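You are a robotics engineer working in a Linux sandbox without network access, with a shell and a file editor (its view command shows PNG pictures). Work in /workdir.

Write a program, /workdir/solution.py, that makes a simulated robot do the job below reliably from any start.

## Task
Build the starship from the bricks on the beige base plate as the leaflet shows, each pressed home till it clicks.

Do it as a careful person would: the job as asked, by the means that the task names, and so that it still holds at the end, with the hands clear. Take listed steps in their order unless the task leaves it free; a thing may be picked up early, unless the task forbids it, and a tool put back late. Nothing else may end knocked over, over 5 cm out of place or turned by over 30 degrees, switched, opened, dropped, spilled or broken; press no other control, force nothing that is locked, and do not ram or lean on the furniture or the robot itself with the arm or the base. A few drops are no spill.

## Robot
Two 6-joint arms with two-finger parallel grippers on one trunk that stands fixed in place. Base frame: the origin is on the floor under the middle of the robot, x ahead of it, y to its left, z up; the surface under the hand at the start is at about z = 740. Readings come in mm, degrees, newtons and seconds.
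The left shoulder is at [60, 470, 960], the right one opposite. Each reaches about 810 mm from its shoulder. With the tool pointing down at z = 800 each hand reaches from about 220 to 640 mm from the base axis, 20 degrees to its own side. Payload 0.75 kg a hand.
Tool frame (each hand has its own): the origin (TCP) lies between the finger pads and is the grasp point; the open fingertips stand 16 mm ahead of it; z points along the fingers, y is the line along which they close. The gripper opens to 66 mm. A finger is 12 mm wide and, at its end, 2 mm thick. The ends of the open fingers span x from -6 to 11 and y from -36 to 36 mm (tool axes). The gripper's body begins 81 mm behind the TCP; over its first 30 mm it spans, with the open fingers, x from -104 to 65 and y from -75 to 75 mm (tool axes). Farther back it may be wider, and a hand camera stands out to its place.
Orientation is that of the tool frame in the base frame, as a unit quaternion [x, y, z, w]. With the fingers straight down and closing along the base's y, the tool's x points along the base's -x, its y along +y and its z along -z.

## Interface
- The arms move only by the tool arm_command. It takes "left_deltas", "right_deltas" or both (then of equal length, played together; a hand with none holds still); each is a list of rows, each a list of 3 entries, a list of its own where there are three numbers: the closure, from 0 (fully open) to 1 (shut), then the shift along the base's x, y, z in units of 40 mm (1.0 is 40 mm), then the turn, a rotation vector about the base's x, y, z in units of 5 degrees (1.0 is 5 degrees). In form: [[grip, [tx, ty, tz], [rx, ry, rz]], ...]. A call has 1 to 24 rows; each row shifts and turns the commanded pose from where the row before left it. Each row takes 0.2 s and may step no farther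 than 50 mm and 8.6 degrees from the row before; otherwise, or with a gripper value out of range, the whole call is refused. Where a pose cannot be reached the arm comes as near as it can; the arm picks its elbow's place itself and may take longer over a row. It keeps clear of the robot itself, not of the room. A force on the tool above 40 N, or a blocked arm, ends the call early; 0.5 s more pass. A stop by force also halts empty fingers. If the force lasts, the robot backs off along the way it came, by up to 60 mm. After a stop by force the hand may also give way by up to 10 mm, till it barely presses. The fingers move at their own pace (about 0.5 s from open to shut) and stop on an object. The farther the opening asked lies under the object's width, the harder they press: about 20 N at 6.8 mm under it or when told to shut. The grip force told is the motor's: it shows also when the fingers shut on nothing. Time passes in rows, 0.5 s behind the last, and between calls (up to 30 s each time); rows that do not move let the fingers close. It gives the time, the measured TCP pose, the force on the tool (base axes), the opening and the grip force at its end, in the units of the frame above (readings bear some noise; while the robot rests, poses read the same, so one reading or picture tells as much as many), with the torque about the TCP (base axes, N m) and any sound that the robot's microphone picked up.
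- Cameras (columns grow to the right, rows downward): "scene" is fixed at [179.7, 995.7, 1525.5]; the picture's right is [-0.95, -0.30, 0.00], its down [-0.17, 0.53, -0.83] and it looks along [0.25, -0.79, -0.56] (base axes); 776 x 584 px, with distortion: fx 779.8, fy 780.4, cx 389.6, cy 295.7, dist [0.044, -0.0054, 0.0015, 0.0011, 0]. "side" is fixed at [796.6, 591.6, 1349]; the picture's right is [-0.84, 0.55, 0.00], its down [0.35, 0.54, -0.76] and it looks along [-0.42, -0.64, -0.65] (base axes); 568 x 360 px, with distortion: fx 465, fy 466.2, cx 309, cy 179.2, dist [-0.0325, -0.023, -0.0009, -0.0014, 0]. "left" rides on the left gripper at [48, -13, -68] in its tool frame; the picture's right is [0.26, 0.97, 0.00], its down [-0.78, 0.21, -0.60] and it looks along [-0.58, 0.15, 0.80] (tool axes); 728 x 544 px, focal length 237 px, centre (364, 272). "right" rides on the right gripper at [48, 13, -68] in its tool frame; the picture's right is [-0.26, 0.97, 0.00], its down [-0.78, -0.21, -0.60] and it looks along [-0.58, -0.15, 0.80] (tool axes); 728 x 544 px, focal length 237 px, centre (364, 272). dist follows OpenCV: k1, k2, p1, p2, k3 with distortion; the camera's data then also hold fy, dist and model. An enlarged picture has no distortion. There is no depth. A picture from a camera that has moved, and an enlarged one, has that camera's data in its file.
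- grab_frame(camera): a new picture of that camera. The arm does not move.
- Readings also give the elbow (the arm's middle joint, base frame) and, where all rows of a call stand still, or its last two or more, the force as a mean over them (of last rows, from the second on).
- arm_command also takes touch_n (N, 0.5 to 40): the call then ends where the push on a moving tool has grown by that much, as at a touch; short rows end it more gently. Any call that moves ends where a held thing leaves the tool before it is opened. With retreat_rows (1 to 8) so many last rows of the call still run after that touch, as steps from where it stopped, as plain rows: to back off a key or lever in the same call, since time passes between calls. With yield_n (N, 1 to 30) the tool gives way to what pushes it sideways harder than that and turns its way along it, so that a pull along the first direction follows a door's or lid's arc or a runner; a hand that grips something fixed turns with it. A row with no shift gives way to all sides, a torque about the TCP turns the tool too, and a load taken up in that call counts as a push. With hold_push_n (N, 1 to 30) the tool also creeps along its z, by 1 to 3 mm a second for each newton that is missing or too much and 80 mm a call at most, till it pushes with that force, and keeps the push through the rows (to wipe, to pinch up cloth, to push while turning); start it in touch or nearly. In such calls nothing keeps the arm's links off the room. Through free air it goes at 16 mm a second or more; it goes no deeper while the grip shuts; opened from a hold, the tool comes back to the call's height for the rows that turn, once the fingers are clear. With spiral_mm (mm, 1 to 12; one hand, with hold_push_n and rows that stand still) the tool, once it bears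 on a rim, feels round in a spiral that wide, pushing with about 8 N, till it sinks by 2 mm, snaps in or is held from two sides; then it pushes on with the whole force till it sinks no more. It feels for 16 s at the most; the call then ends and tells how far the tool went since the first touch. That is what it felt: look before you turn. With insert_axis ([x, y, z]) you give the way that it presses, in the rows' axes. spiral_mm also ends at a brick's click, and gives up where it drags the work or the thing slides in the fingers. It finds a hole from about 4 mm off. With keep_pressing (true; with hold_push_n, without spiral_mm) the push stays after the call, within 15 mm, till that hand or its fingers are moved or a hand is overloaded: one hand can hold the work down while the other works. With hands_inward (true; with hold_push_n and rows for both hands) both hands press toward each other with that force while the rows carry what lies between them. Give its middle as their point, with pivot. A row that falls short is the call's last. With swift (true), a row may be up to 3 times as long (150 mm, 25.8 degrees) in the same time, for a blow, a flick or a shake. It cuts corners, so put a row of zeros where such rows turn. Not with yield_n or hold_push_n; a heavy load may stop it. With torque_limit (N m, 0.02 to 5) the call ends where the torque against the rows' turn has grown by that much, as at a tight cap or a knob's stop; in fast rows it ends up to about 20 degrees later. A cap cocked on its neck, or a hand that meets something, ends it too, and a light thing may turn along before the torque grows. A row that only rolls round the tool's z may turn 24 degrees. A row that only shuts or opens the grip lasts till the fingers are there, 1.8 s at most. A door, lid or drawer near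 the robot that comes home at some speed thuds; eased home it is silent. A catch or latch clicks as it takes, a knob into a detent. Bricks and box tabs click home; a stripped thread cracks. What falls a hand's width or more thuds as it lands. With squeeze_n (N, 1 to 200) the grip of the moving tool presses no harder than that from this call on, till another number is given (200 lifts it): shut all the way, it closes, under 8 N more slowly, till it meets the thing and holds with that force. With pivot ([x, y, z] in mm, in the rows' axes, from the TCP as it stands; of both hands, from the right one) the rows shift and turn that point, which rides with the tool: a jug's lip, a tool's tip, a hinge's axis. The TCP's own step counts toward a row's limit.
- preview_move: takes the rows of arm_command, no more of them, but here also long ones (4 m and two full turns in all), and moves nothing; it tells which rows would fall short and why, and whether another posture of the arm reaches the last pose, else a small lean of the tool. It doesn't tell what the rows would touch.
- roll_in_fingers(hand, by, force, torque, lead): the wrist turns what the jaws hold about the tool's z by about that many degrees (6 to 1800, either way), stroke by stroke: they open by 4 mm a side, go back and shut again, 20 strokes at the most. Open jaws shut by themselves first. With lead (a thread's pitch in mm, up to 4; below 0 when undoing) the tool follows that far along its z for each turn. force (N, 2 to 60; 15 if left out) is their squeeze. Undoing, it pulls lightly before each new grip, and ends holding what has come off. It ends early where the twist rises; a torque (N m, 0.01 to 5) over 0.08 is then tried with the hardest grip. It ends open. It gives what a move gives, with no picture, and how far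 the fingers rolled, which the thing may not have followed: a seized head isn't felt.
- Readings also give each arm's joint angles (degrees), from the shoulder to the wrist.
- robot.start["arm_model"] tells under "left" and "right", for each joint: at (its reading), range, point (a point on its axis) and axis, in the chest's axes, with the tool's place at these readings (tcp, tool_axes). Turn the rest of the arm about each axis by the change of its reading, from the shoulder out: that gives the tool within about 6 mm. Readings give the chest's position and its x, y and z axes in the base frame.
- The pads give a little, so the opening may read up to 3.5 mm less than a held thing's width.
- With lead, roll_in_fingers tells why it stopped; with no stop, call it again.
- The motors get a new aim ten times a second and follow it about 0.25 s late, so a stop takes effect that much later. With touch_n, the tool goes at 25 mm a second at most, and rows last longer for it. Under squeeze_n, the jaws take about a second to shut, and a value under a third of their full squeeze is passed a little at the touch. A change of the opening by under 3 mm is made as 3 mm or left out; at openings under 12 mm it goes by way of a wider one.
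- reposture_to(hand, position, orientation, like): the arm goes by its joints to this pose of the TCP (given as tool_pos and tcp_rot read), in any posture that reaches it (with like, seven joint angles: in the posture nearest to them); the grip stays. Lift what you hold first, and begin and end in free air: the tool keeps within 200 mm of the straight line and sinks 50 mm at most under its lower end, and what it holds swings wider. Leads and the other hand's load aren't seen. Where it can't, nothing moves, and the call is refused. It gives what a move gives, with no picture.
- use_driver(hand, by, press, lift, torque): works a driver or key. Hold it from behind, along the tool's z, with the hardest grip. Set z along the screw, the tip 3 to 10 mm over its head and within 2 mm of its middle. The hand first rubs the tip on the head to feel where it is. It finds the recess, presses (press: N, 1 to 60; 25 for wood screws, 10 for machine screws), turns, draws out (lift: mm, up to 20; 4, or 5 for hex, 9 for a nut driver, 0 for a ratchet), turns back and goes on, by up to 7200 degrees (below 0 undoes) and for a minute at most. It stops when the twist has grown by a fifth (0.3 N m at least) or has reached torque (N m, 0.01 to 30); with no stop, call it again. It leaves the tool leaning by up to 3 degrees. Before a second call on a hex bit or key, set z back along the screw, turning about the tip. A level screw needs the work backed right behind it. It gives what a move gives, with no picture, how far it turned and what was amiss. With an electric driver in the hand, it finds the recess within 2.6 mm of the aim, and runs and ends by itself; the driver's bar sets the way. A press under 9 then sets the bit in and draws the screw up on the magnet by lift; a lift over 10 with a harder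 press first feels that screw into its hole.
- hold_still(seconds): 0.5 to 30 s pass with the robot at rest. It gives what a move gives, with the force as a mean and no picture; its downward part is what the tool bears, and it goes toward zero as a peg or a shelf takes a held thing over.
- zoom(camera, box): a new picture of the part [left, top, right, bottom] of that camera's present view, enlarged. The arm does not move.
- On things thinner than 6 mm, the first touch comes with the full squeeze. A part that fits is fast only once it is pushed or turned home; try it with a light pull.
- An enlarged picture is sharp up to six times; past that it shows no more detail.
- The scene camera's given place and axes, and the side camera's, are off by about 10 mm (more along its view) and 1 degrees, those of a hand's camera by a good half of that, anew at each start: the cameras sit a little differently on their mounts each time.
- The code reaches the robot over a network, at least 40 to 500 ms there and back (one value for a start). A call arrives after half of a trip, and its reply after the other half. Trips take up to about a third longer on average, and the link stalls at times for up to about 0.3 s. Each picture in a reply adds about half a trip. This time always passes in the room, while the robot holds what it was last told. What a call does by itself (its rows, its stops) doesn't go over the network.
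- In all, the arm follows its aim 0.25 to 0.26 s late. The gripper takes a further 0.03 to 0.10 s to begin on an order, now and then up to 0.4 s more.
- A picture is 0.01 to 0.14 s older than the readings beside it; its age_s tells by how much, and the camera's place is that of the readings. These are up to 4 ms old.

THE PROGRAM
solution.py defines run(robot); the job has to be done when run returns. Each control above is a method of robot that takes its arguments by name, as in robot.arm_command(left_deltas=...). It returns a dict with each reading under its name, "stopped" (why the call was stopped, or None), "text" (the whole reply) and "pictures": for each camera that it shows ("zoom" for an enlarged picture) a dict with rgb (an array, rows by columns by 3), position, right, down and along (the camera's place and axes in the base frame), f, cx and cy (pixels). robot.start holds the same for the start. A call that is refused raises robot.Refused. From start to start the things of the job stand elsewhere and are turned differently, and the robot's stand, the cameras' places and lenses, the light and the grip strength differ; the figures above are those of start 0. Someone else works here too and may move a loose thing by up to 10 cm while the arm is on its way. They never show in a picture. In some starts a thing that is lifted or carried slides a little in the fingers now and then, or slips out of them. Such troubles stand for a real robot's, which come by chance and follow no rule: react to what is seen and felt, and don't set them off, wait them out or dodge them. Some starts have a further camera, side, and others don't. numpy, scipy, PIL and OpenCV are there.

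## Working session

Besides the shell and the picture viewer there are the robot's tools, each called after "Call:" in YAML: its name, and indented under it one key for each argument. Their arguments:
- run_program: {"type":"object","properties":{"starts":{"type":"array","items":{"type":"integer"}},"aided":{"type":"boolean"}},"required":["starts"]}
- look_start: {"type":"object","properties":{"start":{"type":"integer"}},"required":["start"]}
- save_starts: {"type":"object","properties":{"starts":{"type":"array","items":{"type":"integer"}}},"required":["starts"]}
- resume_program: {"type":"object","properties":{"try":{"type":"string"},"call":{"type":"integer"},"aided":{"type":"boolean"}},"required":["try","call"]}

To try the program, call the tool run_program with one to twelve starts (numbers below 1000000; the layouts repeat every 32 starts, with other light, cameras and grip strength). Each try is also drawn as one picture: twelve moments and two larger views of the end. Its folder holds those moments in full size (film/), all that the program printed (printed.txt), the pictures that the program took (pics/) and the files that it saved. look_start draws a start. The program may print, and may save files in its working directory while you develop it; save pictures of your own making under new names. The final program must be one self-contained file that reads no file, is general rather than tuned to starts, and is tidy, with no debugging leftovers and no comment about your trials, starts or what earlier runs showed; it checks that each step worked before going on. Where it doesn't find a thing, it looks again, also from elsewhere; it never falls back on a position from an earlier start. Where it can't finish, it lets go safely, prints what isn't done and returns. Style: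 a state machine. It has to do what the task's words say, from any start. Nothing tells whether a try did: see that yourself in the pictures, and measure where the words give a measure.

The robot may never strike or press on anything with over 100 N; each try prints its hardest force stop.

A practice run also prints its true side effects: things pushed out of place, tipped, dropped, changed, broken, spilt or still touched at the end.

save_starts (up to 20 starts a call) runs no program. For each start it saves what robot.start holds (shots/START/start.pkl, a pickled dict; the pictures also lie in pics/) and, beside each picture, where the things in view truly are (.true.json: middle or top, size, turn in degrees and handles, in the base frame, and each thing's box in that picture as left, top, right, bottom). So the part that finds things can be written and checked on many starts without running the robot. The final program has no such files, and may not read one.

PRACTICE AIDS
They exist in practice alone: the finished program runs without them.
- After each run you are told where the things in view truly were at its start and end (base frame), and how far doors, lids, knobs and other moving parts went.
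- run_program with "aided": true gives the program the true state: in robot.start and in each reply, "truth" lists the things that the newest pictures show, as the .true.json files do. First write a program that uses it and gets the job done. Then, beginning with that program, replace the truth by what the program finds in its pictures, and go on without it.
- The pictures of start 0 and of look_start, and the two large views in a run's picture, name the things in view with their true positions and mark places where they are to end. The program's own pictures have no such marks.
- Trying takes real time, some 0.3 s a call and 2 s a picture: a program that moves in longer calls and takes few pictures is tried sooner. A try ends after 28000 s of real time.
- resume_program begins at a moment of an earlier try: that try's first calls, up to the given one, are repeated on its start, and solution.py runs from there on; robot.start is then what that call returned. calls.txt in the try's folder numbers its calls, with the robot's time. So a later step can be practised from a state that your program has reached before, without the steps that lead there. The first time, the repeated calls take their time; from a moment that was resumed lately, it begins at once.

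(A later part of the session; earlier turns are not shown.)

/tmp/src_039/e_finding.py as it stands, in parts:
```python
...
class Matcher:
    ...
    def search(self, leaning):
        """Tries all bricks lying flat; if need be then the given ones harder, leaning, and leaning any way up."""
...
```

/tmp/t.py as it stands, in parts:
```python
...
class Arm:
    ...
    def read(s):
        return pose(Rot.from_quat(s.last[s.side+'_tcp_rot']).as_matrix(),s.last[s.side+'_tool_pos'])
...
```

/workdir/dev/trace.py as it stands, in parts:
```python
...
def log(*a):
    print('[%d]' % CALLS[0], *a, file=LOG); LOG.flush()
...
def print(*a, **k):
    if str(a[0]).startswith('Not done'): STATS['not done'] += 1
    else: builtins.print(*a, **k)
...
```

```bash
cd /workdir; sed -n 695,745p runs/039_start159/log.txt | cut -c1-190; echo; echo ======; sed -n 612,675p runs/039_start177/log.txt | cut -c1-190
```

```text
[1051] CHOOSE t=1558 built 14, loose 5 drift [ 1.2  1.8 -0.4]
[1051] INSPECT t=1558 red 2x4 for 10 at [578. -23. 754.]: right cost 19.6 tilt 35 heading 22 twist 15 opening 28
[1053]    id 1053 [578. -23. 754.] red 2x4 0.88 [ 0.2 -0.9 -0.2] down [-0. -0. -1.] 1.2s
[1053] GRASP t=1562 red 2x4 for 10 at [578. -24. 754.]: right cost 19.4 tilt 35 heading 22 twist 15 opening 28 corr [ 0.2  0.1 -0.2]
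[1059]    settle True 0 [ 0.7  0.8  0.1  0.1 -0.2  0.4]
[1060]    close 6 15.1 7.3 t=1571.7 width 15.8 axis [0. 1. 0.]
[1061]    close 200 14.5 28.6 t=1573.3 width 15.8 axis [0. 1. 0.]
[1063]    hold True 0.92 [-1.8  0.   1.4  0.3  0.2 -0.1] y 0.01 w 14.5 28.9
[1063]    setting_down 11.6 [381. -26. 777.] tilt 20 heading 75
[1063] SET_DOWN t=1575 
[1063]    setting_down 11.6 [381. -26. 777.] tilt 20 heading 75
[1068]    id 1068 [382. -20. 754.] red 2x4 0.86 [0.2 1.5 1.4] down [ 0.  0. -1.] 1.1s
[1068] CHOOSE t=1587 built 14, loose 5 drift [ 1.2  1.8 -0.4]
[1068] INSPECT t=1587 red 2x4 for 10 at [383. -18. 754.]: right cost 0.8 tilt 0 heading 74 twist 0 opening 24
[1070]    id 1070 [383. -18. 754.] red 2x4 0.79 [-0.4  0.7 -0.6] down [ 0.  0. -1.] 1.1s
[1070] GRASP t=1592 red 2x4 for 10 at [382. -17. 754.]: right cost 0.8 tilt 0 heading 75 twist 0 opening 24 corr [ 0.1  0.2 -0.6]
[1080]    settle True 4 [ 0.4  0.4 -0.8  0.1  0.2 -0.2]
[1081]    close 6 15.3 7.0 t=1606.9 width 15.8 axis [0. 1. 0.]
[1082]    close 200 14.7 31.1 t=1608.0 width 15.8 axis [0. 1. 0.]
[1084]    hold True 0.89 [-0.5  0.1  1.  -0.5  0.1  0. ] y 0.09 w 14.7 30.8
[1084] APPROACH t=1610 cost 1.3
[1084]    corners [(-1, -1), (1, -1), (-1, 1)] tilt 0 heading 7 bearing 42 J [43. 50. 63. -0. 67. 35.] away [0. 0.]
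[1087]    approach out [0.60 2.72] h 22.92 rot [ 9.1 -6.8  0. ]  b 0.89 pl 0.75 0.81 [ 0.3  0.6  0.2 -0. ] Fz -2.2
[1087] LAND t=1614 
[1091]    land     out [-0.01 1.08] h 0.89 rot [ 9.1 -7.3 -0. ]  b 0.89 pl 0.73 0.74 [-0.3  0.3  0.2 -0. ] Fz 6.0
[1092]      HEARD pop
[1092]      text heard: pop
[1092]       slide meant [-0.9 -2. ] got [-1.8 -2.2 -0.3] joints [ 10   1  11   0 -92  -7]
[1094]    hook     out [-0.08 -0.17] h 0.78 rot [ 9.5 -7.9  0.4]  b 0.89 pl 0.73 0.73 [-1.7 -0.9 -0.2 -0.2] Fz 6.3
[1097]    level    out [0.01 -0.21] h 0.87 rot [-0.  -0.8  0.1] mid h 1.06 mis 0.23 b 0.89 pl 0.76 0.82 [-1.7 -1.  -0.5 -0.1] Fz 4.5
[1098]    push 15 F [4.0, 3.8, 15.6]
[1100]    press    out [0.02 -0.19] h 0.80 rot [ 0.1 -1.   0.1] mid h 1.03 mis 0.21 b 0.89 pl 0.76 0.83 [-0.1  0.1 -0.1  0. ] Fz 15.6
[1101]    push 21 F [0.9, 0.1, 20.9]
[1103]    press    out [-0.00 -0.19] h 0.60 rot [ 0.3 -1.3  0.1] mid h 0.91 mis 0.22 b 0.89 pl 0.76 0.82 [-0.1  0.  -0.1 -0. ] Fz 20.9
[1104]    push 2 F [3.7, 4.1, 4.7]
[1104] RELEASE t=1633 
[1107]    verify   out [-0.00 0.08] h 0.36 rot [-0.2 -0.7 -0.2] mid h 0.50 mis 0.18 b 0.89 pl 0.76 0.86 [ 0.6 -0.3  0.3  0. ] Fz -3.4
[1107] TAMP t=1637 
[1107]    tamping 1/10 at [0.  0.  6.5] tilt 10 turn [ 1.2 -8.8 -0. ]
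[1110]    settle True 1 [ 0.1  0.3 -0.9  0.1  0.3  0.1]
[1112]    push 24 F [1.6, 2.4, 19.9]
[1113]      HEARD click
[1113]    wiggle F [-0.7, -1.1, 23.8]
[1114]    push 0 F [-3.8, -3.4, 0.4]
[1117]    verify   out [0.04 0.05] h -0.29 rot [0.3 0.4 0. ] mid h -0.37 mis 0.48 b 0.89 pl 0.77 0.86 [ 0.8  0.2  0.1 -0. ] Fz -0.1
[1117] TAMP t=1652 
[1117]    tamping 2/10 at [-9.4  0.   6.5] tilt 10 turn [ 1.4 -9.3 -0.1]
[1120]    settle True 1 [ 0.9  0.1  1.1 -0.1 -0.3  0.2]
[1122]    push 33 F [7.7, 5.8, 32.7]
[1123]    wiggle F [0.8, 1.4, 33.3]
[1124]      STOPPED stopped in row 3 (right hand): the force on the tool passed its limit at 48 N (the readings are from after the

======
[909] INSPECT t=1360 red 2x4 for 10 at [641.  30. 754.]: left cost 53.8 tilt 44 heading -39 twist 14 opening 44
[913]    id 913 [641.  30. 754.] red 2x4 0.95 [ 0.4 -0.7  0.3] down [-0.  0. -1.] 1.3s
[913] CHOOSE t=1371 built 14, loose 5 drift [2.7 4.  2. ]
[913] INSPECT t=1371 red 2x4 for 10 at [642.  29. 754.]: left cost 107.8! tilt 50 heading -39 twist 14 opening 44
[915]    id 915 [642.  29. 754.] red 2x4 0.95 [-0.8  0.4  0.5] down [-0.  0. -1.] 1.6s
[915] GRASP t=1376 red 2x4 for 10 at [642.  29. 754.]: left cost 107.5! tilt 50 heading -39 twist 14 opening 44 corr [-0.7  0.4  0.5]
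[922]    settle True 1 [-0.3 -0.7 -0.3 -0.6  0.3  0.3]
[923]    close 6 31.3 7.8 t=1387.7 width 31.8 axis [1. 0. 0.]
[924]    close 200 30.8 31.6 t=1388.8 width 31.8 axis [1. 0. 0.]
[926]    hold True 0.94 [-5.3  0.2  4.9 -0.6 -0.7 -0.9] y 0.21 w 30.8 31.0
[926]    setting_down 16.2 [450.  -4. 778.] tilt 25 heading -45
[926] SET_DOWN t=1390 
[926]    setting_down 16.2 [450.  -4. 778.] tilt 25 heading -45
[931]    id 931 [454.  -9. 754.] red 2x4 0.92 [-2.1  1.2 -0.3] down [-0.  0. -1.] 1.4s
[931] CHOOSE t=1401 built 14, loose 5 drift [2.7 4.  2. ]
[931] INSPECT t=1401 red 2x4 for 10 at [452.  -8. 754.]: right cost 4.3 tilt 15 heading 44 twist 0 opening 24
[935]    id 935 [452.  -8. 754.] red 2x4 0.86 [-0.7 -0.1  0.1] down [-0.  0. -1.] 1.4s
[935] GRASP t=1413 red 2x4 for 10 at [451.  -8. 754.]: right cost 4.2 tilt 14 heading 43 twist 0 opening 24 corr [-0.1 -0.   0.1]
[946]    settle False 5 [-0.4 -0.7 -1.4 -0.1 -0.   0.3]
[947]    close 6 15.5 3.6 t=1428.9 width 15.8 axis [0. 1. 0.]
[948]    close 200 14.6 33.2 t=1430.0 width 15.8 axis [0. 1. 0.]
[950]    hold True 0.94 [-0.   0.   0.8  0.2 -0.3  0.1] y 0.02 w 14.6 32.4
[950] APPROACH t=1432 cost 3.4
[950]    corners [(1, 1), (1, -1), (-1, 1), (-1, -1)] tilt 14 heading 44 bearing 39 J [ 39.  46.  71.   2.  49. -13.] away [0. 0.]
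[953]    approach out [1.38 1.94] h 23.07 rot [-8.9  7.1 -0.2]  b 0.94 pl 0.80 0.86 [-0.2 -0.  -0.7 -0. ] Fz -2.0
[953] LAND t=1435 
[957]    land     out [1.88 1.90] h 0.77 rot [-8.8  6.7  0. ]  b 0.94 pl 0.79 0.83 [0.3 0.2 0.5 0. ] Fz 6.7
[958]       slide meant [-2.8 -2.8] got [-3.1 -1.4 -0.4] joints [-10  -1   0  -4  79  18]
[960]    hook     out [0.23 1.34] h 0.68 rot [-8.8  7.5 -0.4]  b 0.94 pl 0.79 0.82 [-1.4 -0.9 -0.3  0.1] Fz 8.7
[961]       slide meant [-1.1 -2.2] got [-1.2 -2.5  0. ] joints [-27  -2   0  12  27  -4]
[963]    hook     out [0.05 -0.06] h 0.64 rot [-8.7  7.8 -0.5]  b 0.94 pl 0.78 0.83 [-1.  -1.   0.1 -0.1] Fz 5.2
[966]    level    out [0.11 -0.02] h 1.34 rot [ 0.  -0.5  0. ] mid h 1.22 mis 0.29 b 0.94 pl 0.76 0.78 [ 2.2 -0.3  0.1  0.1] Fz -0.5
[967]    push 15 F [1.4, 1.0, 13.3]
[969]    press    out [0.11 -0.02] h 1.22 rot [-0.  -0.3  0. ] mid h 1.15 mis 0.23 b 0.94 pl 0.76 0.78 [-0.7 -0.4 -0.2 -0. ] Fz 13.3
[970]    push 21 F [0.4, 1.3, 18.6]
[972]    press    out [0.10 -0.01] h 1.08 rot [-0.2 -0.3  0. ] mid h 1.03 mis 0.13 b 0.94 pl 0.76 0.78 [-0.  -0.1  0.   0.1] Fz 18.6
[973]    push 2 F [-4.3, -2.9, 0.2]
[973] RELEASE t=1460 
[976]    verify   out [-0.02 0.03] h 1.14 rot [-0.1 -0.1  0.1] mid h 1.12 mis 0.04 b 0.94 pl 0.77 0.80 [0.  0.  0.2 0. ] Fz -3.3
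[976] TAMP t=1463 
[976]    tamping 1/4 at [0.  0.  6.5] tilt 10 turn [-3.   3.4 -0.2]
[979]    settle True 1 [ 0.1  0.5  0.6 -0.1 -0.3  0.1]
[981]    push 24 F [4.1, 3.4, 21.9]
[982]      HEARD pop, click
[982]      text heard: pop, click
[982]    wiggle F [5.5, 4.3, 20.9]
[983]    push 0 F [-3.9, -3.0, 0.0]
[986]    verify   out [-0.14 0.05] h 0.14 rot [-0.   0.1 -0. ] mid h 0.16 mis 0.57 b 0.94 pl 0.77 0.79 [ 0.8 -0.1 -0.2 -0. ] Fz -1.0
[986] TAMP t=1477 
[986]    tamping 2/10 at [-9.4  0.   6.5] tilt 10 turn [-3.2  3.2 -0.2]
[989]    settle True 1 [-0.6  0.4 -1.7 -0.   0.1  0.2]
[991]    push 33 F [6.7, 6.3, 29.2]
[992]    wiggle F [0.7, 0.8, 32.7]
[993]      STOPPED stopped in row 3 (right hand): the force on the tool passed its limit at 44 N (the readings are from after the
[993]      text stops so far: 1, the hardest at 44 N
[993]      text stopped in row 3 (right hand): the force on the tool passed its limit at 44 N (the readings are from after the stop); the commanded pose is now the measured one
[993]    push 46 F [-2.8, -1.2, 0.9]
[994]    push 0 F [3.2, 2.4, 1.5]
[996]      resync
[999]    verify   out [-0.13 0.07] h 0.15 rot [0.2 0.1 0. ] mid h 0.17 mis 0.53 b 0.94 pl 0.78 0.81 [-2.5  0.2  0.1 -0. ] Fz -0.8
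[999] TAMP t=1496 
[999]    tamping 3/10 at [9.4 0.  6.5] tilt 10 turn [-3.3  3.3 -0.3]
[1001]    settle True 0 [ 0.6  0.3 -1.2  0.1 -0.2 -0. ]
[1003]    push 33 F [6.2, 5.4, 30.5]
```

```bash
cd /workdir; cat src/d_arm.py
```

```text
# ---------------------------------------------------------------------------
# The arms
# ---------------------------------------------------------------------------

FULL_OPENING, EMPTY_OPENING = 66.0, 1.5
TIP = 16.0                  # the fingers end this far ahead of the TCP
TIP_X = (-2.17, 7.82)       # and span this part of the tool's x
TIP_CORNERS = np.array([[x, 0, TIP] for x in TIP_X])
TIPS = TIP_CORNERS.mean(0)
MAX_STRETCH = 590.0         # from shoulder to wrist
STIFFNESS = np.array([1.6, 4.6, 4.0, 0.6, 1.5, 0.5])        # of each joint, N m a degree
JITTER = np.array([0.09, 0.17, 0.22, 0.13, 0.22, 0.2])      # degrees by which a joint that moves misses
DRIFT = np.array([0.03, 0.02, 0.1, 0.07, 0.15, 0.1])        # and by which one that should stand moves


def finger_corners(opening, side, length=38.0):
    """The wedge at the end of one finger, in the tool frame: four corners at the tip, then four farther back."""
    return np.array([(x, side * (opening / 2 + y), TIP - back)
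                     for back in (0.0, length)
                     for x in (TIP_X[0] - 0.358 * back, TIP_X[1] + 0.195 * back)
                     for y in (0.099 * back, 1.61 + 0.45 * back)])


def finger_outline(opening, side):
    """A finger with those of its edges that the hand camera sees."""
    corners = finger_corners(opening, side)
    finger = Solid(corners)
    finger.rows = []
    for a, b, part in ((0, 2, 1.0), (2, 3, 1.0), (0, 4, 1.0), (3, 7, 1.0), (2, 6, 0.6)):
        finger.add_line(corners[a], corners[a] + part * (corners[b] - corners[a]), X, X)
    finger.gather()
    return finger


def hand_points():
    """Points on the underside of the shut hand, in the tool frame, and which way each moves as it opens."""
    rows = []
    for side, back in itertools.product((-1, 1), (0, 2, 4, 6.5, 9, 12, 16, 21, 27, 34, 42, 52, 65, 80)):
        corners = finger_corners(0.0, side, back)[4:]
        rows += [(*point, side) for point in np.linspace(corners[:2], corners[2:], 5).reshape(-1, 3)]
    body = itertools.product(np.linspace(-104, 65, 7), np.linspace(-75, 75, 7), [-81])
    camera = itertools.product([66], np.linspace(-38, 38, 7), [-55])
    spur = itertools.product([-135], np.linspace(-30, 30, 5), [-100, -140])
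    rows += [(*point, 0) for point in (*body, *camera, *spur)]
    return np.array(rows)[:, :3], np.array(rows)[:, 3]


HAND, HAND_OPENS = hand_points()
HAND_MARGINS = np.where(HAND[:, 2] > -30, 0.9, 8.0)           # the room that each point needs below it
BULGES = np.array([(x, side * y, z) for side in (-1, 1)       # the robot keeps these points of the hand
                   for x, y, z in ((16, 5, 13), (2, 43, -45), (24, 41, -78), (-135, 30, -100))])
TRUNK_EDGE = np.array([208.0, 832.0])                         # ahead of or above this edge (x, z) of its body


def excess(value, free, limit, spare=0.0):
    """A cost that is 0 up to 'free', grows to 1 at the limit, soars over a spare share beyond it, and then is endless."""
    share = np.maximum((value - free) / (limit - free), 0)
    return np.where(share > 1 + spare, np.inf, share ** 2 + 20 * np.maximum(share - 1, 0))


class Dropped(Exception):
    """The fingers have lost what they held."""


class Chain:
    """The kinematics of one arm."""
    MOVING = [0, 1, 3, 4, 5, 6]

    def __init__(self, start, side):
        model, chest = start["arm_model"][side], pose(np.transpose(start["chest axes"]), start["chest position"])
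        self.rest, self.range = (np.array(model[key])[self.MOVING] for key in ("at", "range"))
        self.points = apply(chest, model["point"])[self.MOVING]
        self.axes = unit(np.array(model["axis"])[self.MOVING] @ chest[:3, :3].T)
        self.home = chest @ pose(Rotation.from_matrix(np.transpose(model["tool_axes"])).as_matrix(), model["tcp"])
        self.shoulder = self.points[1]
        self.wrist = apply(inverse(self.home), self.points[4])
        self.upper, self.fore = np.linalg.norm(self.points[[2, 4]] - self.points[[1, 2]], axis=1)
        self.home_bends = self.bends(self.home)[0]
        self.senses = np.sign([self.bends(self.tool(self.rest + step))[0] - self.home_bends for step in np.eye(6)]).diagonal()

    def forward(self, joints):
        """The tool's pose, and its step (mm, degrees) for a degree of each joint."""
        moved, axes, points = np.eye(4), [], []
        for axis, point, angle in zip(self.axes, self.points, joints - self.rest):
            axes.append(moved[:3, :3] @ axis)
            points.append(apply(moved, point))
            rotation = turn(axis * angle)
            moved = moved @ pose(rotation, point - rotation @ point)
        tool = moved @ self.home
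        return tool, np.c_[np.radians(np.cross(axes, tool[:3, 3] - points)), axes].T

    def tool(self, joints):
        return self.forward(joints)[0]

    def solve(self, target, seed=None):
        """Joint angles for a pose of the tool."""
        joints = self.joints_of(self.bends(target)[0]) if seed is None else np.array(seed, float)
        for _ in range(30):
            tool, rates = self.forward(joints)
            error = difference(target, tool)
            if np.abs(error).max() < 1e-3:
                break
            step = np.linalg.solve(rates.T @ rates + 1e-4 * np.eye(6), rates.T @ error)
            joints += step * min(1.0, 15 / np.abs(step).max())
        return joints

    def joints_of(self, bends):
        return self.rest + self.senses * (bends - self.home_bends)

    def bends(self, tools):
        """For poses of the tool: the six angles of the arm's posture, and the distance from shoulder to wrist."""
        reach = tools[..., :3, :3] @ self.wrist + tools[..., :3, 3] - self.shoulder
        stretch, out, left = np.linalg.norm(reach, axis=-1), unit(reach), unit(np.cross(Z, reach))
        at_shoulder, at_wrist = (np.arccos(((a * a + stretch ** 2 - b * b) / (2 * a * stretch)).clip(-1, 0.99))
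                                 for a, b in ((self.upper, self.fore), (self.fore, self.upper)))
        forearm = np.cos(at_wrist)[..., None] * out - np.sin(at_wrist)[..., None] * np.cross(out, left)
        hinge = unit(np.cross(forearm, tools[..., :3, 2]))
        angles = (np.arctan2(out[..., 1], out[..., 0]), np.arcsin(out[..., 2]) + at_shoulder, at_shoulder + at_wrist,
                  np.arctan2(dot(hinge, np.cross(forearm, left)), dot(hinge, left)),
                  np.arccos(dot(forearm, tools[..., :3, 2]).clip(-1, 1)),
                  np.arctan2(dot(hinge, tools[..., :3, 0]), dot(hinge, tools[..., :3, 1])))
        return np.degrees(np.stack(angles, -1)), stretch

    def strain(self, tools):
        """For poses of the tool: how awkward each is for the arm; endless where it is out of reach."""
        angles, stretch = self.bends(tools)
        twist, bend, roll = np.abs(np.moveaxis(angles[..., 3:], -1, 0))
        beyond = (np.abs(self.joints_of(angles) - self.range.mean(1)) - np.ptp(self.range, axis=1) / 2).max(-1)
        gap = (tools[..., [0, 2], :3] @ BULGES.T + (tools[..., [0, 2], 3] - TRUNK_EDGE)[..., None]).max(-2).min(-1)
        return (2.5 * excess(stretch, 550, MAX_STRETCH, 0.2) + 4 * excess(-stretch, -330, -190)
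                + 4 * excess(beyond, -20, -6, 0.3) + 4 * excess(twist, 25, 105) + 4 * excess(-bend, -35, -15, 0.3)
                + 3 * excess(roll, 30, 150) + 5 * excess(-gap, -40, -16))

    def bearing(self, point):
        return heading_of(point[:2] - self.shoulder[:2])


class Slack:
    """How far each joint trails its aim: a sag, and a band of friction to either side of it."""
    PRIOR = np.array([[0, -1.1, -0.6, 0, 0, 0], [0.1, 0.85, 0.35, 0.15, 0.2, 0.15]]).T

    def __init__(self):
        self.state = self.PRIOR.copy()
        self.spread = np.array([np.diag([s * s, 0.1 * s * s]) for s in self.state[:, 1]])

    def lead(self, directions):
        return self.state[:, 0] + self.state[:, 1] * directions

    def learn(self, directions, trail, travel):
        """Takes in how far the joints trail after they were asked to go in these directions."""
        self.spread[:, 0, 0] += self.PRIOR[:, 1] ** 2 * min(0.002 + 0.003 * travel, 0.2)
        for k in np.flatnonzero(directions):
            row = np.array([1.0, directions[k]])
            gain = self.spread[k] @ row / (row @ self.spread[k] @ row + JITTER[k] ** 2)
            self.state[k] += gain * np.clip(trail[k] - row @ self.state[k], -0.7, 0.7)
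            self.spread[k] -= np.outer(gain, row @ self.spread[k])
        self.state[:, 1] = self.state[:, 1].clip(0.3 * self.PRIOR[:, 1], 2 * self.PRIOR[:, 1])


def camera_pose(data):
    axes = np.transpose([data["right"], data["down"], data["along"]])
    return pose(Rotation.from_matrix(axes).as_matrix(), data["position"])


class Arm:
    """One arm with its hand and camera. Poses are true ones: the readings, corrected by the calibration."""

    def __init__(self, robot, side, sounds):
        self.robot, self.side, self.sounds = robot, side, sounds
        self.sign = 1 if side == "left" else -1
        self.chain, self.slack = Chain(robot.start, side), Slack()
        self.offsets, self.grip, self.loaded = np.zeros(6), 0.0, False
        self.note(robot.start)
        self.aim, self.aim_guessed = self.joints.copy(), False
        lens = robot.start["pictures"][side]
        self.told_mount = inverse(self.chain.tool(self.joints)) @ camera_pose(lens)
        self.mount = self.told_mount.copy()
        self.lens = Picture(lens["rgb"], lens["f"], (lens["cx"], lens["cy"]), None)

    def note(self, reply):
        """Takes over the readings of a reply."""
        self.reply = reply
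        joints = np.array(self.reading("joint angles"))[Chain.MOVING]
        tool, rates = self.chain.forward(joints)
        told = pose(Rotation.from_quat(self.reading("tcp_rot")).as_matrix(), self.reading("tool_pos"))
        self.joints = joints + np.linalg.solve(rates.T @ rates + np.eye(6), rates.T @ difference(told, tool))
        self.opening = self.reading("grip_width")
        self.sounds.update({sound: str(reply.get("heard")).count(sound) for sound in ("click", "pop")})

    def reading(self, name):
        return self.reply[f"{self.side}_{name}"]

    @property
    def tool(self):
        return self.chain.tool(self.joints + self.offsets)

    def joints_for(self, target, seed=None):
        return self.chain.solve(target, None if seed is None else seed + self.offsets) - self.offsets

    def set_opening(self, opening):
        self.grip = float(np.clip(1 - opening / FULL_OPENING, 0, 1))

    def send(self, steps, **options):
        """Plays steps (mm, degrees) as rows. Tells whether all of them ran."""
        rows = [[self.grip, (step[:3] / 40).tolist(), (step[3:] / 5).tolist()] for step in np.array(steps, float)]
        for first in range(0, len(rows), 24):
            self.note(self.robot.arm_command(**{f"{self.side}_deltas": rows[first:first + 24]}, **options))
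            cut_short = self.reply["stopped"] or "out of reach" in self.reply["text"]
            if cut_short:
                self.aim, self.aim_guessed = self.joints + self.slack.lead(0), True
            if self.loaded and self.opening < EMPTY_OPENING:
                self.loaded = False
                raise Dropped
            if cut_short:
                return False
        return True

    def play(self, aims, pause=0, **options):
        """Leads the joints' aims through these angles, one row each."""
        tools = [self.chain.tool(aim) for aim in (self.aim, *aims)]
        steps = []
        for a, b in zip(tools, tools[1:]):
            step = difference(b, a)
            count = int(max(np.linalg.norm(step[:3]) / 48, np.linalg.norm(step[3:]) / 8.4)) + 1
            steps += [step / count] * count
        self.aim = aims[-1]
        self.aim_guessed |= self.chain.bends(np.array(tools[1:]))[1].max() > MAX_STRETCH - 3
        return self.send(steps + [np.zeros(6)] * pause, **options)

    def follow(self, path, learn=True, pause=2, **options):
        """Takes the joints along a path, with each aim leading by its joint's slack."""
        start = self.joints
        directions = np.sign(np.diff([start, *path], axis=0).round(2))
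        done = self.play(path + self.slack.lead(directions), pause, **options)
        if done and learn and not self.aim_guessed:
            trail = self.aim - self.joints
            self.aim_guessed = np.abs(trail - self.slack.lead(directions[-1])).max() > 1.9
            self.slack.learn(directions[-1], trail, np.abs(self.joints - start)[1:5].sum())
        return done

    def glide(self, target, **options):
        return self.glide_through([target], **options)

    def glide_through(self, targets, stride=20.0, **options):
        """Goes straight from one target to the next."""
        path = [self.joints]
        for start, target in zip([self.tool, *targets], targets):
            step = difference(target, start)
            count = int(max(np.linalg.norm(step[:3]) / stride, np.linalg.norm(step[3:]) / 6)) + 1
            for k in range(1, count + 1):
                path.append(self.joints_for(nudged(start, step * k / count), path[-1]))
        return self.follow(np.array(path[1:]), **options)

    def travel(self, target, ceiling, load=(), clearance=20.0):
        """Goes to the target up and over what lies between; ceiling gives the height of that at some places."""
        if self.aim_guessed:
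            self.glide(shifted(self.tool, Z * max(ceiling(self.tool[None, :3, 3])[0] + 50 - self.tool[2, 3], 5)), learn=False)
            self.swing(shifted(self.tool, Z * 5))
        start, last = self.tool, self.joints_for(target)
        step = difference(target, start)
        count = int(max(np.linalg.norm(step[:3]) / (28 if self.loaded else 40), np.abs(last - self.joints).max() / 7)) + 2
        points, path = np.vstack([HAND, *load]), []
        heights = np.linspace(*(apply(end, TIPS)[2] for end in (start, target)), count + 1)
        for joints, height in zip(np.linspace(self.joints, last, count + 1), heights):
            tool = self.chain.tool(joints + self.offsets)
            at = apply(tool, points)
            lift = max(height - apply(tool, TIPS)[2], (ceiling(at) + clearance - at[:, 2]).max())
            path.append(self.joints_for(shifted(tool, Z * lift), joints))
        return self.follow(np.array([path[0], *path, path[-1], last]))

    def rates_at(self, point):
        """The step of a point of the tool (given in the tool frame) for a degree of each joint."""
        tool, rates = self.chain.forward(self.joints + self.offsets)
        rates[:3] += np.radians(np.cross(rates[3:].T, tool[:3, :3] @ point)).T
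        return rates

    def miss(self, target, point):
        """The step that is left for that point to the target."""
        return difference(target @ pose(None, point), self.tool @ pose(None, point))

    def trim(self, target, point, tolerances, **options):
        """One small correction, by those joints whose move gains more than their jitter costs."""
        rates, error = self.rates_at(point) / np.c_[tolerances], self.miss(target, point) / tolerances
        best = np.inf, None
        for chosen in itertools.product((False, True), repeat=6):
            used = rates * chosen
            change = np.linalg.solve(used.T @ used + 0.05 * np.eye(6), used.T @ error)
            cost = np.square(error - used @ change).sum() + np.square(rates * np.where(chosen, JITTER, DRIFT)).sum()
            if any(chosen) and cost < best[0]:
                best = cost, change
        return self.follow(np.array([self.joints + best[1]]), pause=1, **options)

    def settle(self, target, point, tolerances, rounds=8, **options):
        """Corrects the pose till the point is within the tolerances (mm and degrees, base axes)."""
        for _ in range(rounds):
            if np.linalg.norm(self.miss(target, point) / tolerances) < 1:
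                return True
            if not self.trim(target, point, tolerances, **options):
                break
        return np.linalg.norm(self.miss(target, point) / tolerances) < 1

    def loading(self, force, point):
        """By how much the aims have to lead for a point of the tool to bear down with that force (N)."""
        return -force * np.degrees(self.rates_at(point)[2]) / 1000 / STIFFNESS

    def push(self, force, point, rows=1, pause=2):
        """Bears down with the point on what it touches."""
        aim = self.joints + self.slack.lead(0) + self.loading(force, point)
        return self.play(np.linspace(self.aim, aim, rows + 1)[1:], pause)

    def slide(self, point, shift):
        """Moves a point that rests on something a few mm sideways. The shoulder's turn and the wrist do that in
        short steps, while friction holds the weight of the arm; after each step the point is set down again."""
        change, down = np.zeros(6), np.sign(self.loading(1, point)) * (0, 1, 0, 0, 0, 0)
        change[[0, 4]] = np.linalg.solve(self.rates_at(point)[:2, [0, 4]], shift[:2])
        count, aims = int(np.linalg.norm(shift) / 1.8) + 1, []
        for share in np.arange(1, count + 1) / count:
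            aim = self.joints + share * change + self.slack.lead(np.sign(change))
            aims += [aim - 0.25 * down] * 3 + [aim + down * self.slack.state[:, 1] + self.loading(1.5, point)] * 2
        return self.play(np.array(aims), 1)

    def turn_about(self, point, turns):
        """Turns about the point through these rotation vectors, bearing down as before."""
        start, aims = self.chain.tool(self.aim) @ pose(None, point), [self.aim]
        for vector in turns:
            aims.append(self.chain.solve(nudged(start, np.r_[0, 0, 0, vector]) @ pose(None, -point), aims[-1]))
        return self.play(np.array(aims[1:]))

    def wiggle(self, point, swing, rest=0):
        """Turns to and fro about the point by a rotation vector, and ends turned by another."""
        return self.turn_about(point, np.outer((0.6, 1, 0, -1, -0.6, 0.2, 0, 0), swing) + rest)

    def swing(self, target):
        """Goes to the target by the joints, through free air."""
        joints = self.joints_for(target)
        aim = joints + self.slack.lead(np.sign(joints - self.joints))
        self.slack.learn(np.zeros(6), None, np.abs(joints - self.joints)[1:5].sum())
        tool = self.chain.tool(aim)
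        try:
            self.note(self.robot.reposture_to(
                hand=self.side, position=tool[:3, 3].tolist(),
                orientation=Rotation.from_matrix(tool[:3, :3]).as_quat().tolist(), like=np.insert(aim, 2, 0.0).tolist()))
            self.aim, self.aim_guessed = aim, False
        except self.robot.Refused:
            self.glide(target)

    def move_fingers(self, opening, **options):
        self.set_opening(opening)
        return self.send([np.zeros(6)] * 2, **options)

    def look(self, points):
        """An enlarged picture of the part of the hand camera's view that holds the points."""
        self.lens.camera = self.tool @ self.mount
        size = self.lens.size
        pixels = self.lens.project(points).clip(0, size)
        part = np.clip((np.ptp(pixels, axis=0) / size).max(), 1 / 6, 1)
        corner = np.clip((pixels.min(0) + pixels.max(0) - part * size) / 2, 0, size * (1 - part))
        return self.zoom([*corner, *(corner + part * size)])

    def zoom(self, box):
        reply = self.robot.zoom(camera=self.side, box=[int(b) for b in box])
        data = reply["pictures"]["zoom"]
        self.note({**self.reply, "heard": None, **reply})
        picture = Picture(brightened(data["rgb"]), data["f"], (data["cx"] - 0.5, data["cy"] - 0.5), self.tool @ self.mount)
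        return picture.without([apply(self.tool, finger_corners(self.opening, side, 65.0)) for side in (-1, 1)], 0.5)

    def fingers(self, margin=0.5):
        """The fingers, as things that block the view."""
        return [(Solid(finger_corners(self.opening, side, 45.0), spacing=99), self.tool, margin) for side in (-1, 1)]

    def calibrate_camera(self):
        """Finds the camera's true place on the hand from a picture of the fingers. Tells whether it did."""
        self.move_fingers(48.0)
        picture = self.look(apply(self.tool, box_corners((-15, -42, -8), (25, 42, 30))))
        picture = Picture(picture.rgb, picture.focal, picture.centre, self.told_mount)
        parts = [(finger_outline(self.opening, side), np.eye(4)) for side in (-1, 1)]
        points, tangents, weights, _, _ = visible_edges(picture, parts, np.eye(4))
        near_tip = points[:, 2] > 0
        maps, guesses = EdgeMaps(picture, 5, 150), []
        middle, sight = np.array([3.0, 0, 10]), unit([3.0, 0, 10] - picture.eye)
        for depth in np.arange(-21, 22, 3.0):
            score, shift = maps.best_shift(points[near_tip] + depth * sight, tangents[near_tip], weights[near_tip])
            sideways = picture.camera[:3, :2] @ shift / picture.scale_at(middle + depth * sight)
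            guesses.append((score, pose(None, depth * sight + sideways)))
        guesses.sort(key=lambda guess: -guess[0])
        fit = max((fit_pose(picture, parts, guess, [8] * 3 + [0.6] * 3, [2.5, 2, 1.5, 1, 0.7, 0.5, 0.4],
                            prior=np.eye(4)) for _, guess in guesses[:4]), key=lambda fit: fit.score)
        if fit.share > 0.7:
            self.mount = inverse(fit.pose) @ self.told_mount
        return fit.share > 0.7
```

```bash
cd /workdir; cat dev/trace.py | head -120; ls runs | tail -50 | tr '\n' ' '; ls runs/039_start141; sed -n 955,1000p runs/039_start141/calls.txt | cut -c1-220
```

```text
# ---- development only: logging ----
import pickle, time, traceback
np.set_printoptions(precision=1, suppress=True, linewidth=220)
LOG = open('log.txt', 'w'); PICS = []; T0 = time.time(); CALLS = [0]; TAG = ['']; B = [None]; STATS = Counter()
STOP_AFTER = 99; SNAPS = {}; RESUME = None
def log(*a):
    print('[%d]' % CALLS[0], *a, file=LOG); LOG.flush()
def wrap_(cls, name):
    def deco(f):
        inner = getattr(cls, name)
        def g(self, *a, **k): return f(inner, self, *a, **k)
        g.__name__ = name; setattr(cls, name, g)
    return deco
def bname(b): return '%s %s' % (b.colour, b.shape.name)
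def tilt_of(T): return np.degrees(np.arctan2(-T[2, 0], -T[2, 2]))
def scene_state():
    b = B[0]; s = b.scene
    return dict(plate=s.plate, built=[LEAFLET.index(p) for p in s.built], bricks=[(k.colour, k.shape.name, k.pose) for k in s.bricks], held=b.held, cell=b.cell, loaded=b.arm.loaded,
                brick=b.plan and (b.plan.brick.colour, b.plan.brick.shape.name, b.plan.brick.pose))
@wrap_(Arm, 'zoom')
def _(inner, self, box):
    p = inner(self, box)
    PICS.append(dict(n=CALLS[0], side=self.side, focal=p.focal, centre=p.centre, camera=p.camera, tool=self.tool, opening=self.opening,
                     joints=self.joints.copy(), offsets=self.offsets.copy(), mount=self.mount.copy(), tag=TAG[0], before=scene_state()))
    return p
@wrap_(Arm, 'note')
def _(inner, self, reply):
    if reply is not self.robot.start: CALLS[0] += 1
    inner(self, reply)
    if reply.get('heard'): log('     HEARD', reply['heard'])
    if reply.get('stopped'): log('     STOPPED', reply['stopped'][:110]); STATS['stop'] += 1
    extra = {k: v for k, v in reply.items() if not k.startswith(('left', 'right', 'chest', 'text', 'time', 'truth', 'pictures', 'arm_model', 'heard', 'stop')) and v}
    if extra: log('     reply', str(extra)[:300])
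    for line in reply.get('text', '').split('\n'):
        key = ''.join(c for c in line[:40] if c.isalpha())
        if key not in SEEN or 'short' in line or 'reach' in line: SEEN.add(key); log('     text', line[:200])
SEEN = set()
@wrap_(Arm, 'travel')
def _(inner, self, target, *a):
    r = inner(self, target, *a); m = self.miss(target, TIPS)
    if np.linalg.norm(m[:3]) > 6 or np.linalg.norm(m[3:]) > 3: log('     travel miss', m, 'joints', self.joints.round())
    return r
@wrap_(Arm, 'settle')
def _(inner, self, target, point, *a, **k):
    n = CALLS[0]; r = inner(self, target, point, *a, **k); log('   settle', r, CALLS[0] - n, self.miss(target, point)); return r
@wrap_(Arm, 'push')
def _(inner, self, force, *a, **k):
    r = inner(self, force, *a, **k); log('   push', force, 'F', self.reading('force')); return r
@wrap_(Arm, 'slide')
def _(inner, self, point, shift):
    j, P = self.joints, apply(self.tool, point); r = inner(self, point, shift); b = B[0]; C = (b.scene.plate @ b.cell)[:3, :3] * np.r_[b.corner, 1]
    log('      slide meant', (shift @ C)[:2], 'got', (apply(self.tool, point) - P) @ C, 'joints', np.int32(100 * (self.joints - j))); return r
MOVES = []
@wrap_(Arm, 'follow')
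def _(inner, self, path, **kw):
    start, st = self.joints.copy(), self.slack.state.copy(); r = inner(self, path, **kw)
    MOVES.append(dict(n=CALLS[0], side=self.side, start=start, path=np.array(path), aim=self.aim.copy(), end=self.joints.copy(), kw=kw, ok=r, slack=st, tag=TAG[0], F=self.reading('force'), loaded=self.loaded)); return r
@wrap_(Planner, 'low_corners')
def _(inner, self, arm, held, part, cell):
    r = inner(self, arm, held, part, cell); T = self.scene.plate @ cell @ inverse(held)
    log('   corners', [tuple(map(int, c)) for c in r], 'tilt %d heading %d bearing %d' % (tilt_of(T), heading_of(-T[:3, 0]), arm.chain.bearing(T[:3, 3])), 'J', arm.joints_for(T).round(), 'away', (self.scene.away_from_neighbour(part) @ cell[:3, :2]).round()); return r
@wrap_(Arm, 'calibrate_camera')
def _(inner, self):
    r = inner(self); log('   camera', r, difference(self.mount, self.told_mount)); return r
@wrap_(Scene, 'identify')
def _(inner, self, picture, spot, reach, known=None, leaning=()):
    t = time.process_time(); r = inner(self, picture, spot, reach, known, leaning); m = next(m for m in PICS[::-1] if m['camera'] is picture.camera and m['centre'][0] == picture.centre[0] and m['focal'] == picture.focal)
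    m.update(spot=spot, reach=reach, found=r and (r.colour, r.shape.name, r.pose))
    log('   id', m['n'], spot.round(), 'none' if r is None else '%s %.2f %s down %s' % (bname(r), r.share, r.pose[:3, 3] - spot, -r.pose[2, :3]), '%.1fs' % (time.process_time() - t))
    return r
@wrap_(Builder, 'track')
def _(inner, self, picture, guess):
    old = self.scene.plate; r = inner(self, picture, guess); f = rate_pose(picture, self.scene.parts(), self.scene.plate)
    C, K = (np.eye(4), (1, 1)) if self.corner is None else (self.cell, self.corner)
    d = difference(self.scene.plate @ C, old @ C); d[:3] = d[:3] @ ((old @ C)[:3, :3] * np.r_[K, 1])
    PICS[-1].update(plate=self.scene.plate); TRACK[0] = 'pl %.2f %.2f %s' % (f.share, f.outline, d[[0, 1, 2, 5]]) + (' LOST' * (not r))
    return r
TRACK = ['']
@wrap_(Builder, 'measure_hold')
def _(inner, self, guesses=(), blockers=()):
    old = self.held; r = inner(self, guesses, blockers); PICS[-1].update(fit=self.arm.tool @ self.held); d = difference(self.held, old)
    if guesses or not r or np.abs(d).max() > 0: log('   hold', r, '%.2f' % self.plan.brick.share, d, 'y %.2f' % self.held[1, 3], 'w', self.arm.opening, self.arm.reading('grip_force'))
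    return r
@wrap_(Seat, '__init__')
def _(inner, s, place, where, eye):
    inner(s, place, where, eye); b = B[0]; PICS[-1].update(fit=where); o = s.offset(pivot_of(b.plan.brick.shape, b.corner)) * np.r_[b.corner, 1]
    log('   %-8s out [%.2f %.2f] h %.2f' % (TAG[0], *o), 'rot', turn_of(s.pose[:3, :3]), 'mid h %.2f mis %.2f' % (s.height, s.misfit(1.0)) if s.tilt < 6 else '', 'b %.2f' % b.plan.brick.share, TRACK[0], 'Fz', b.arm.reading('force')[2])
@wrap_(Builder, 'pry')
def _(inner, self):
    log('   PRY'); inner(self); log('   pried F', self.arm.reading('force'), 'w', self.arm.opening)
@wrap_(Builder, 'lifts_plate')
def _(inner, self):
    z = self.arm.tool[2, 3]; r = inner(self); log('   TUG', r, TRACK[0], 'z %.1f' % (self.arm.tool[2, 3] - z)); STATS['tug'] += r; return r
@wrap_(Arm, 'swing')
def _(inner, self, target):
    if self.aim_guessed: log('     resync')
    return inner(self, target)
@wrap_(Arm, 'wiggle')
def _(inner, self, *a):
    r = inner(self, *a); log('   wiggle F', self.reading('force')); return r
@wrap_(Arm, 'move_fingers')
def _(inner, self, opening, **k):
    r = inner(self, opening, **k)
    if TAG[0] == 'grasp' and 'squeeze_n' in k: log('   close', k['squeeze_n'], self.opening, self.reading('grip_force'), 't=%.1f' % self.reply['time'], 'width %.1f' % np.ptp(B[0].plan.brick.shape.extremes @ B[0].plan.held[:3, 1]), 'axis', B[0].plan.held[:3, 1])
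    elif k.get('squeeze_n', 200) < 200: log('   DRAG', self.opening, self.reading('grip_force'), difference(B[0].home, B[0].scene.plate))
    return r
@wrap_(Planner, 'tampings')
def _(inner, self, arm, part, cell, others):
    r = inner(self, arm, part, cell, others); k = B[0].tries['tamp']
    if k < len(r): log('   tamping %d/%d' % (k + 1, len(r)), 'at', apply(inverse(cell) @ r[k][0], r[k][1]), 'tilt %d' % tilt_of(r[k][0]), 'turn', arm.miss(self.scene.plate @ r[k][0], r[k][1])[3:])
    return r
@wrap_(Builder, 'find_plate')
def _(inner, self):
    old = self.scene.plate; r = inner(self); log('   find_plate', r is not None, difference(self.scene.plate, old)); return r
@wrap_(Planner, 'setting_down')
def _(inner, self, arm, *a):
    r = inner(self, arm, *a); log('   setting_down %.1f' % r[0], r[1][:3, 3].round(), 'tilt %d heading %d' % (tilt_of(r[1]), heading_of(-r[1][:3, 0]))); return r
def traced(name):
035_start79 035_start82 035_start84 035_start85 035_start90 035_start92 036_start103 036_start104 036_start106 036_start112 036_start113 036_start119 036_start121 036_start123 036_start125 036_start66 036_start77 036_start99 037_start109 037_start144 037_start145 037_start19 037_start30 037_start39 037_start48 037_start49 037_start63 037_start71 037_start80 037_start81 038_start103 038_start112 038_start39 038_start45 038_start48 038_start7 038_start71 038_start80 039_start130 039_start133 039_start134 039_start135 039_start141 039_start142 039_start147 039_start152 039_start158 039_start159 039_start176 039_start177 calls.txt
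film
film.png
log.txt
moves.pkl
pics
pics.pkl
printed.txt
scene.pkl
snaps.pkl
solution.py
955 1593.5 s zoom
956 1597.8 s arm_command
957 1598.0 s zoom
958 1598.8 s zoom
959 1601.7 s arm_command
960 1601.9 s zoom
961 1602.7 s zoom
962 1604.4 s arm_command
963 1604.6 s zoom
964 1605.4 s zoom
965 1607.0 s arm_command
966 1607.2 s zoom
967 1608.0 s zoom
968 1609.5 s arm_command
969 1611.3 s arm_command
970 1613.4 s arm_command
971 1613.7 s zoom
972 1615.7 s arm_command
973 1617.7 s arm_command
974 1618.8 s arm_command
975 1620.7 s arm_command
976 1622.1 s arm_command
977 1624.4 s arm_command
978 1625.8 s arm_command
979 1628.1 s arm_command
980 1629.3 s arm_command
981 1630.5 s arm_command
982 1633.0 s arm_command
983 1633.3 s zoom
984 1635.4 s arm_command
985 1637.4 s arm_command
986 1638.5 s arm_command
987 1640.1 s arm_command
988 1641.4 s arm_command
989 1643.8 s arm_command
990 1645.0 s arm_command
991 1645.9 s arm_command
992 1647.1 s arm_command
993 1648.4 s arm_command
994 1649.4 s reposture_to
995 1652.0 s arm_command
996 1652.2 s zoom
997 1657.4 s arm_command
998 1658.4 s reposture_to
999 1662.4 s arm_command
1000 1662.6 s zoom
```

```bash
cd /workdir; cat > /tmp/w/pops.py <<'EOF'
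import glob,re,sys
tot=0
for d in sorted(glob.glob('runs/0[23]*_start*')):
    try: L=open(d+'/log.txt').read().split('\n')
    except: continue
    part='';state='';ev=[];n=0;cur=[]
    for l in L:
        m=re.match(r'\[(\d+)\] ([A-Z_]+) t=\d+ ?(.*)',l)
        if m:
            state=m.group(2)
            if state=='GRASP': part=' '.join(m.group(3).split(' at ')[0].split())
            if state=='ACCEPT':
                n+=1;tot+=1
                c=re.search(r"'click': (\d+)",l);p=re.search(r"'pop': (\d+)",l)
                c=int(c.group(1)) if c else 0;p=int(p.group(1)) if p else 0
                if (c,p)!=(1,0): ev.append('   #%d %s c%d p%d: %s'%(n,part,c,p,'; '.join(cur)))
                cur=[]
        m=re.match(r'\[(\d+)\]\s+HEARD (.*)',l)
        if m: cur.append('%s@%s:%s'%(m.group(2),m.group(1),state))
        m=re.match(r'\[(\d+)\]\s+(land|hook|level|press|verify)\s+out',l)
        if m: state=m.group(2)+'+'
    if ev: print(d,n); print('\n'.join(ev))
print(tot)
EOF
python3 /tmp/w/pops.py
```

```text
runs/032_start0 15
   #12 white 2x2 slope for 8 c1 p1: pop@853:press+; click@863:TAMP
runs/032_start21 18
   #7 red 2x2 slope for 5 c1 p1: pop@564:LAND; click@585:press+
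runs/032_start33 19
   #17 red 2x2 slope for 12 c2 p1: click, pop@1055:press+; click@1067:TAMP
   #18 red 2x2 slope for 12 c2 p1: pop@1093:land+; click@1099:level+; click@1102:press+
   #19 white 2x3 slope for 13 c2 p1: pop@1149:land+; click@1152:hook+; click@1175:TAMP
runs/032_start41 19
   #6 red 2x2 slope for 5 c2 p1: click@379:LAND; pop@380:LAND; click@418:TAMP
runs/032_start45 13
   #6 red 2x2 slope for 5 c2 p1: click, pop@453:LAND; click@471:level+
runs/032_start54 19
   #17 red 2x2 slope for 12 c1 p1: pop@987:GRASP; click@1008:press+
runs/035_start64 19
   #7 red 2x2 slope for 5 c0 p0: 
runs/035_start75 19
   #15 red 2x4 for 10 c1 p1: pop, click@1127:TAMP
runs/035_start77 17
   #6 red 2x2 slope for 5 c0 p0: 
runs/035_start79 19
   #6 red 2x2 slope for 5 c0 p0: 
runs/035_start85 19
   #14 black round for 9 c1 p2: pop, pop@1019:land+; click@1038:TAMP
   #16 blue 2x2 slope for 11 c2 p1: pop, click@1224:press+; click@1237:TAMP
runs/035_start90 19
   #8 grey 2x6 for 6 c1 p1: pop@618:TAMP; click@619:TAMP
runs/036_start104 19
   #11 black 2x2 for 7 c0 p0: 
   #15 red 2x4 for 10 c2 p1: pop@1285:TAMP; click, click@1287:TAMP
runs/036_start112 18
   #11 black 2x2 for 7 c2 p1: click@883:press+; pop@885:RELEASE; click@892:TAMP
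runs/036_start119 19
   #13 black round for 9 c0 p0: 
   #16 blue 2x2 slope for 11 c0 p0: 
runs/036_start123 19
   #7 red 2x2 slope for 5 c0 p0: 
runs/036_start125 19
   #14 black round for 9 c2 p1: click@1134:press+; pop@1135:press+; click@1144:TAMP
   #18 red 2x2 slope for 12 c2 p1: click@1423:level+; pop@1424:level+; click@1431:TAMP
runs/039_start133 19
   #7 red 2x2 slope for 5 c2 p1: click@510:level+; pop@511:level+; click@522:TAMP
runs/039_start141 19
   #13 black round for 9 c0 p0: 
   #14 black round for 9 c1 p1: pop, click@1058:press+
runs/039_start158 19
   #13 black round for 9 c0 p0: 
   #15 red 2x4 for 10 c2 p1: pop@1085:land+; click@1088:hook+; click@1104:TAMP
runs/039_start159 19
   #15 red 2x4 for 10 c1 p1: pop@1092:land+; click@1113:TAMP
runs/039_start177 19
   #15 red 2x4 for 10 c1 p1: pop, click@982:TAMP
878
```

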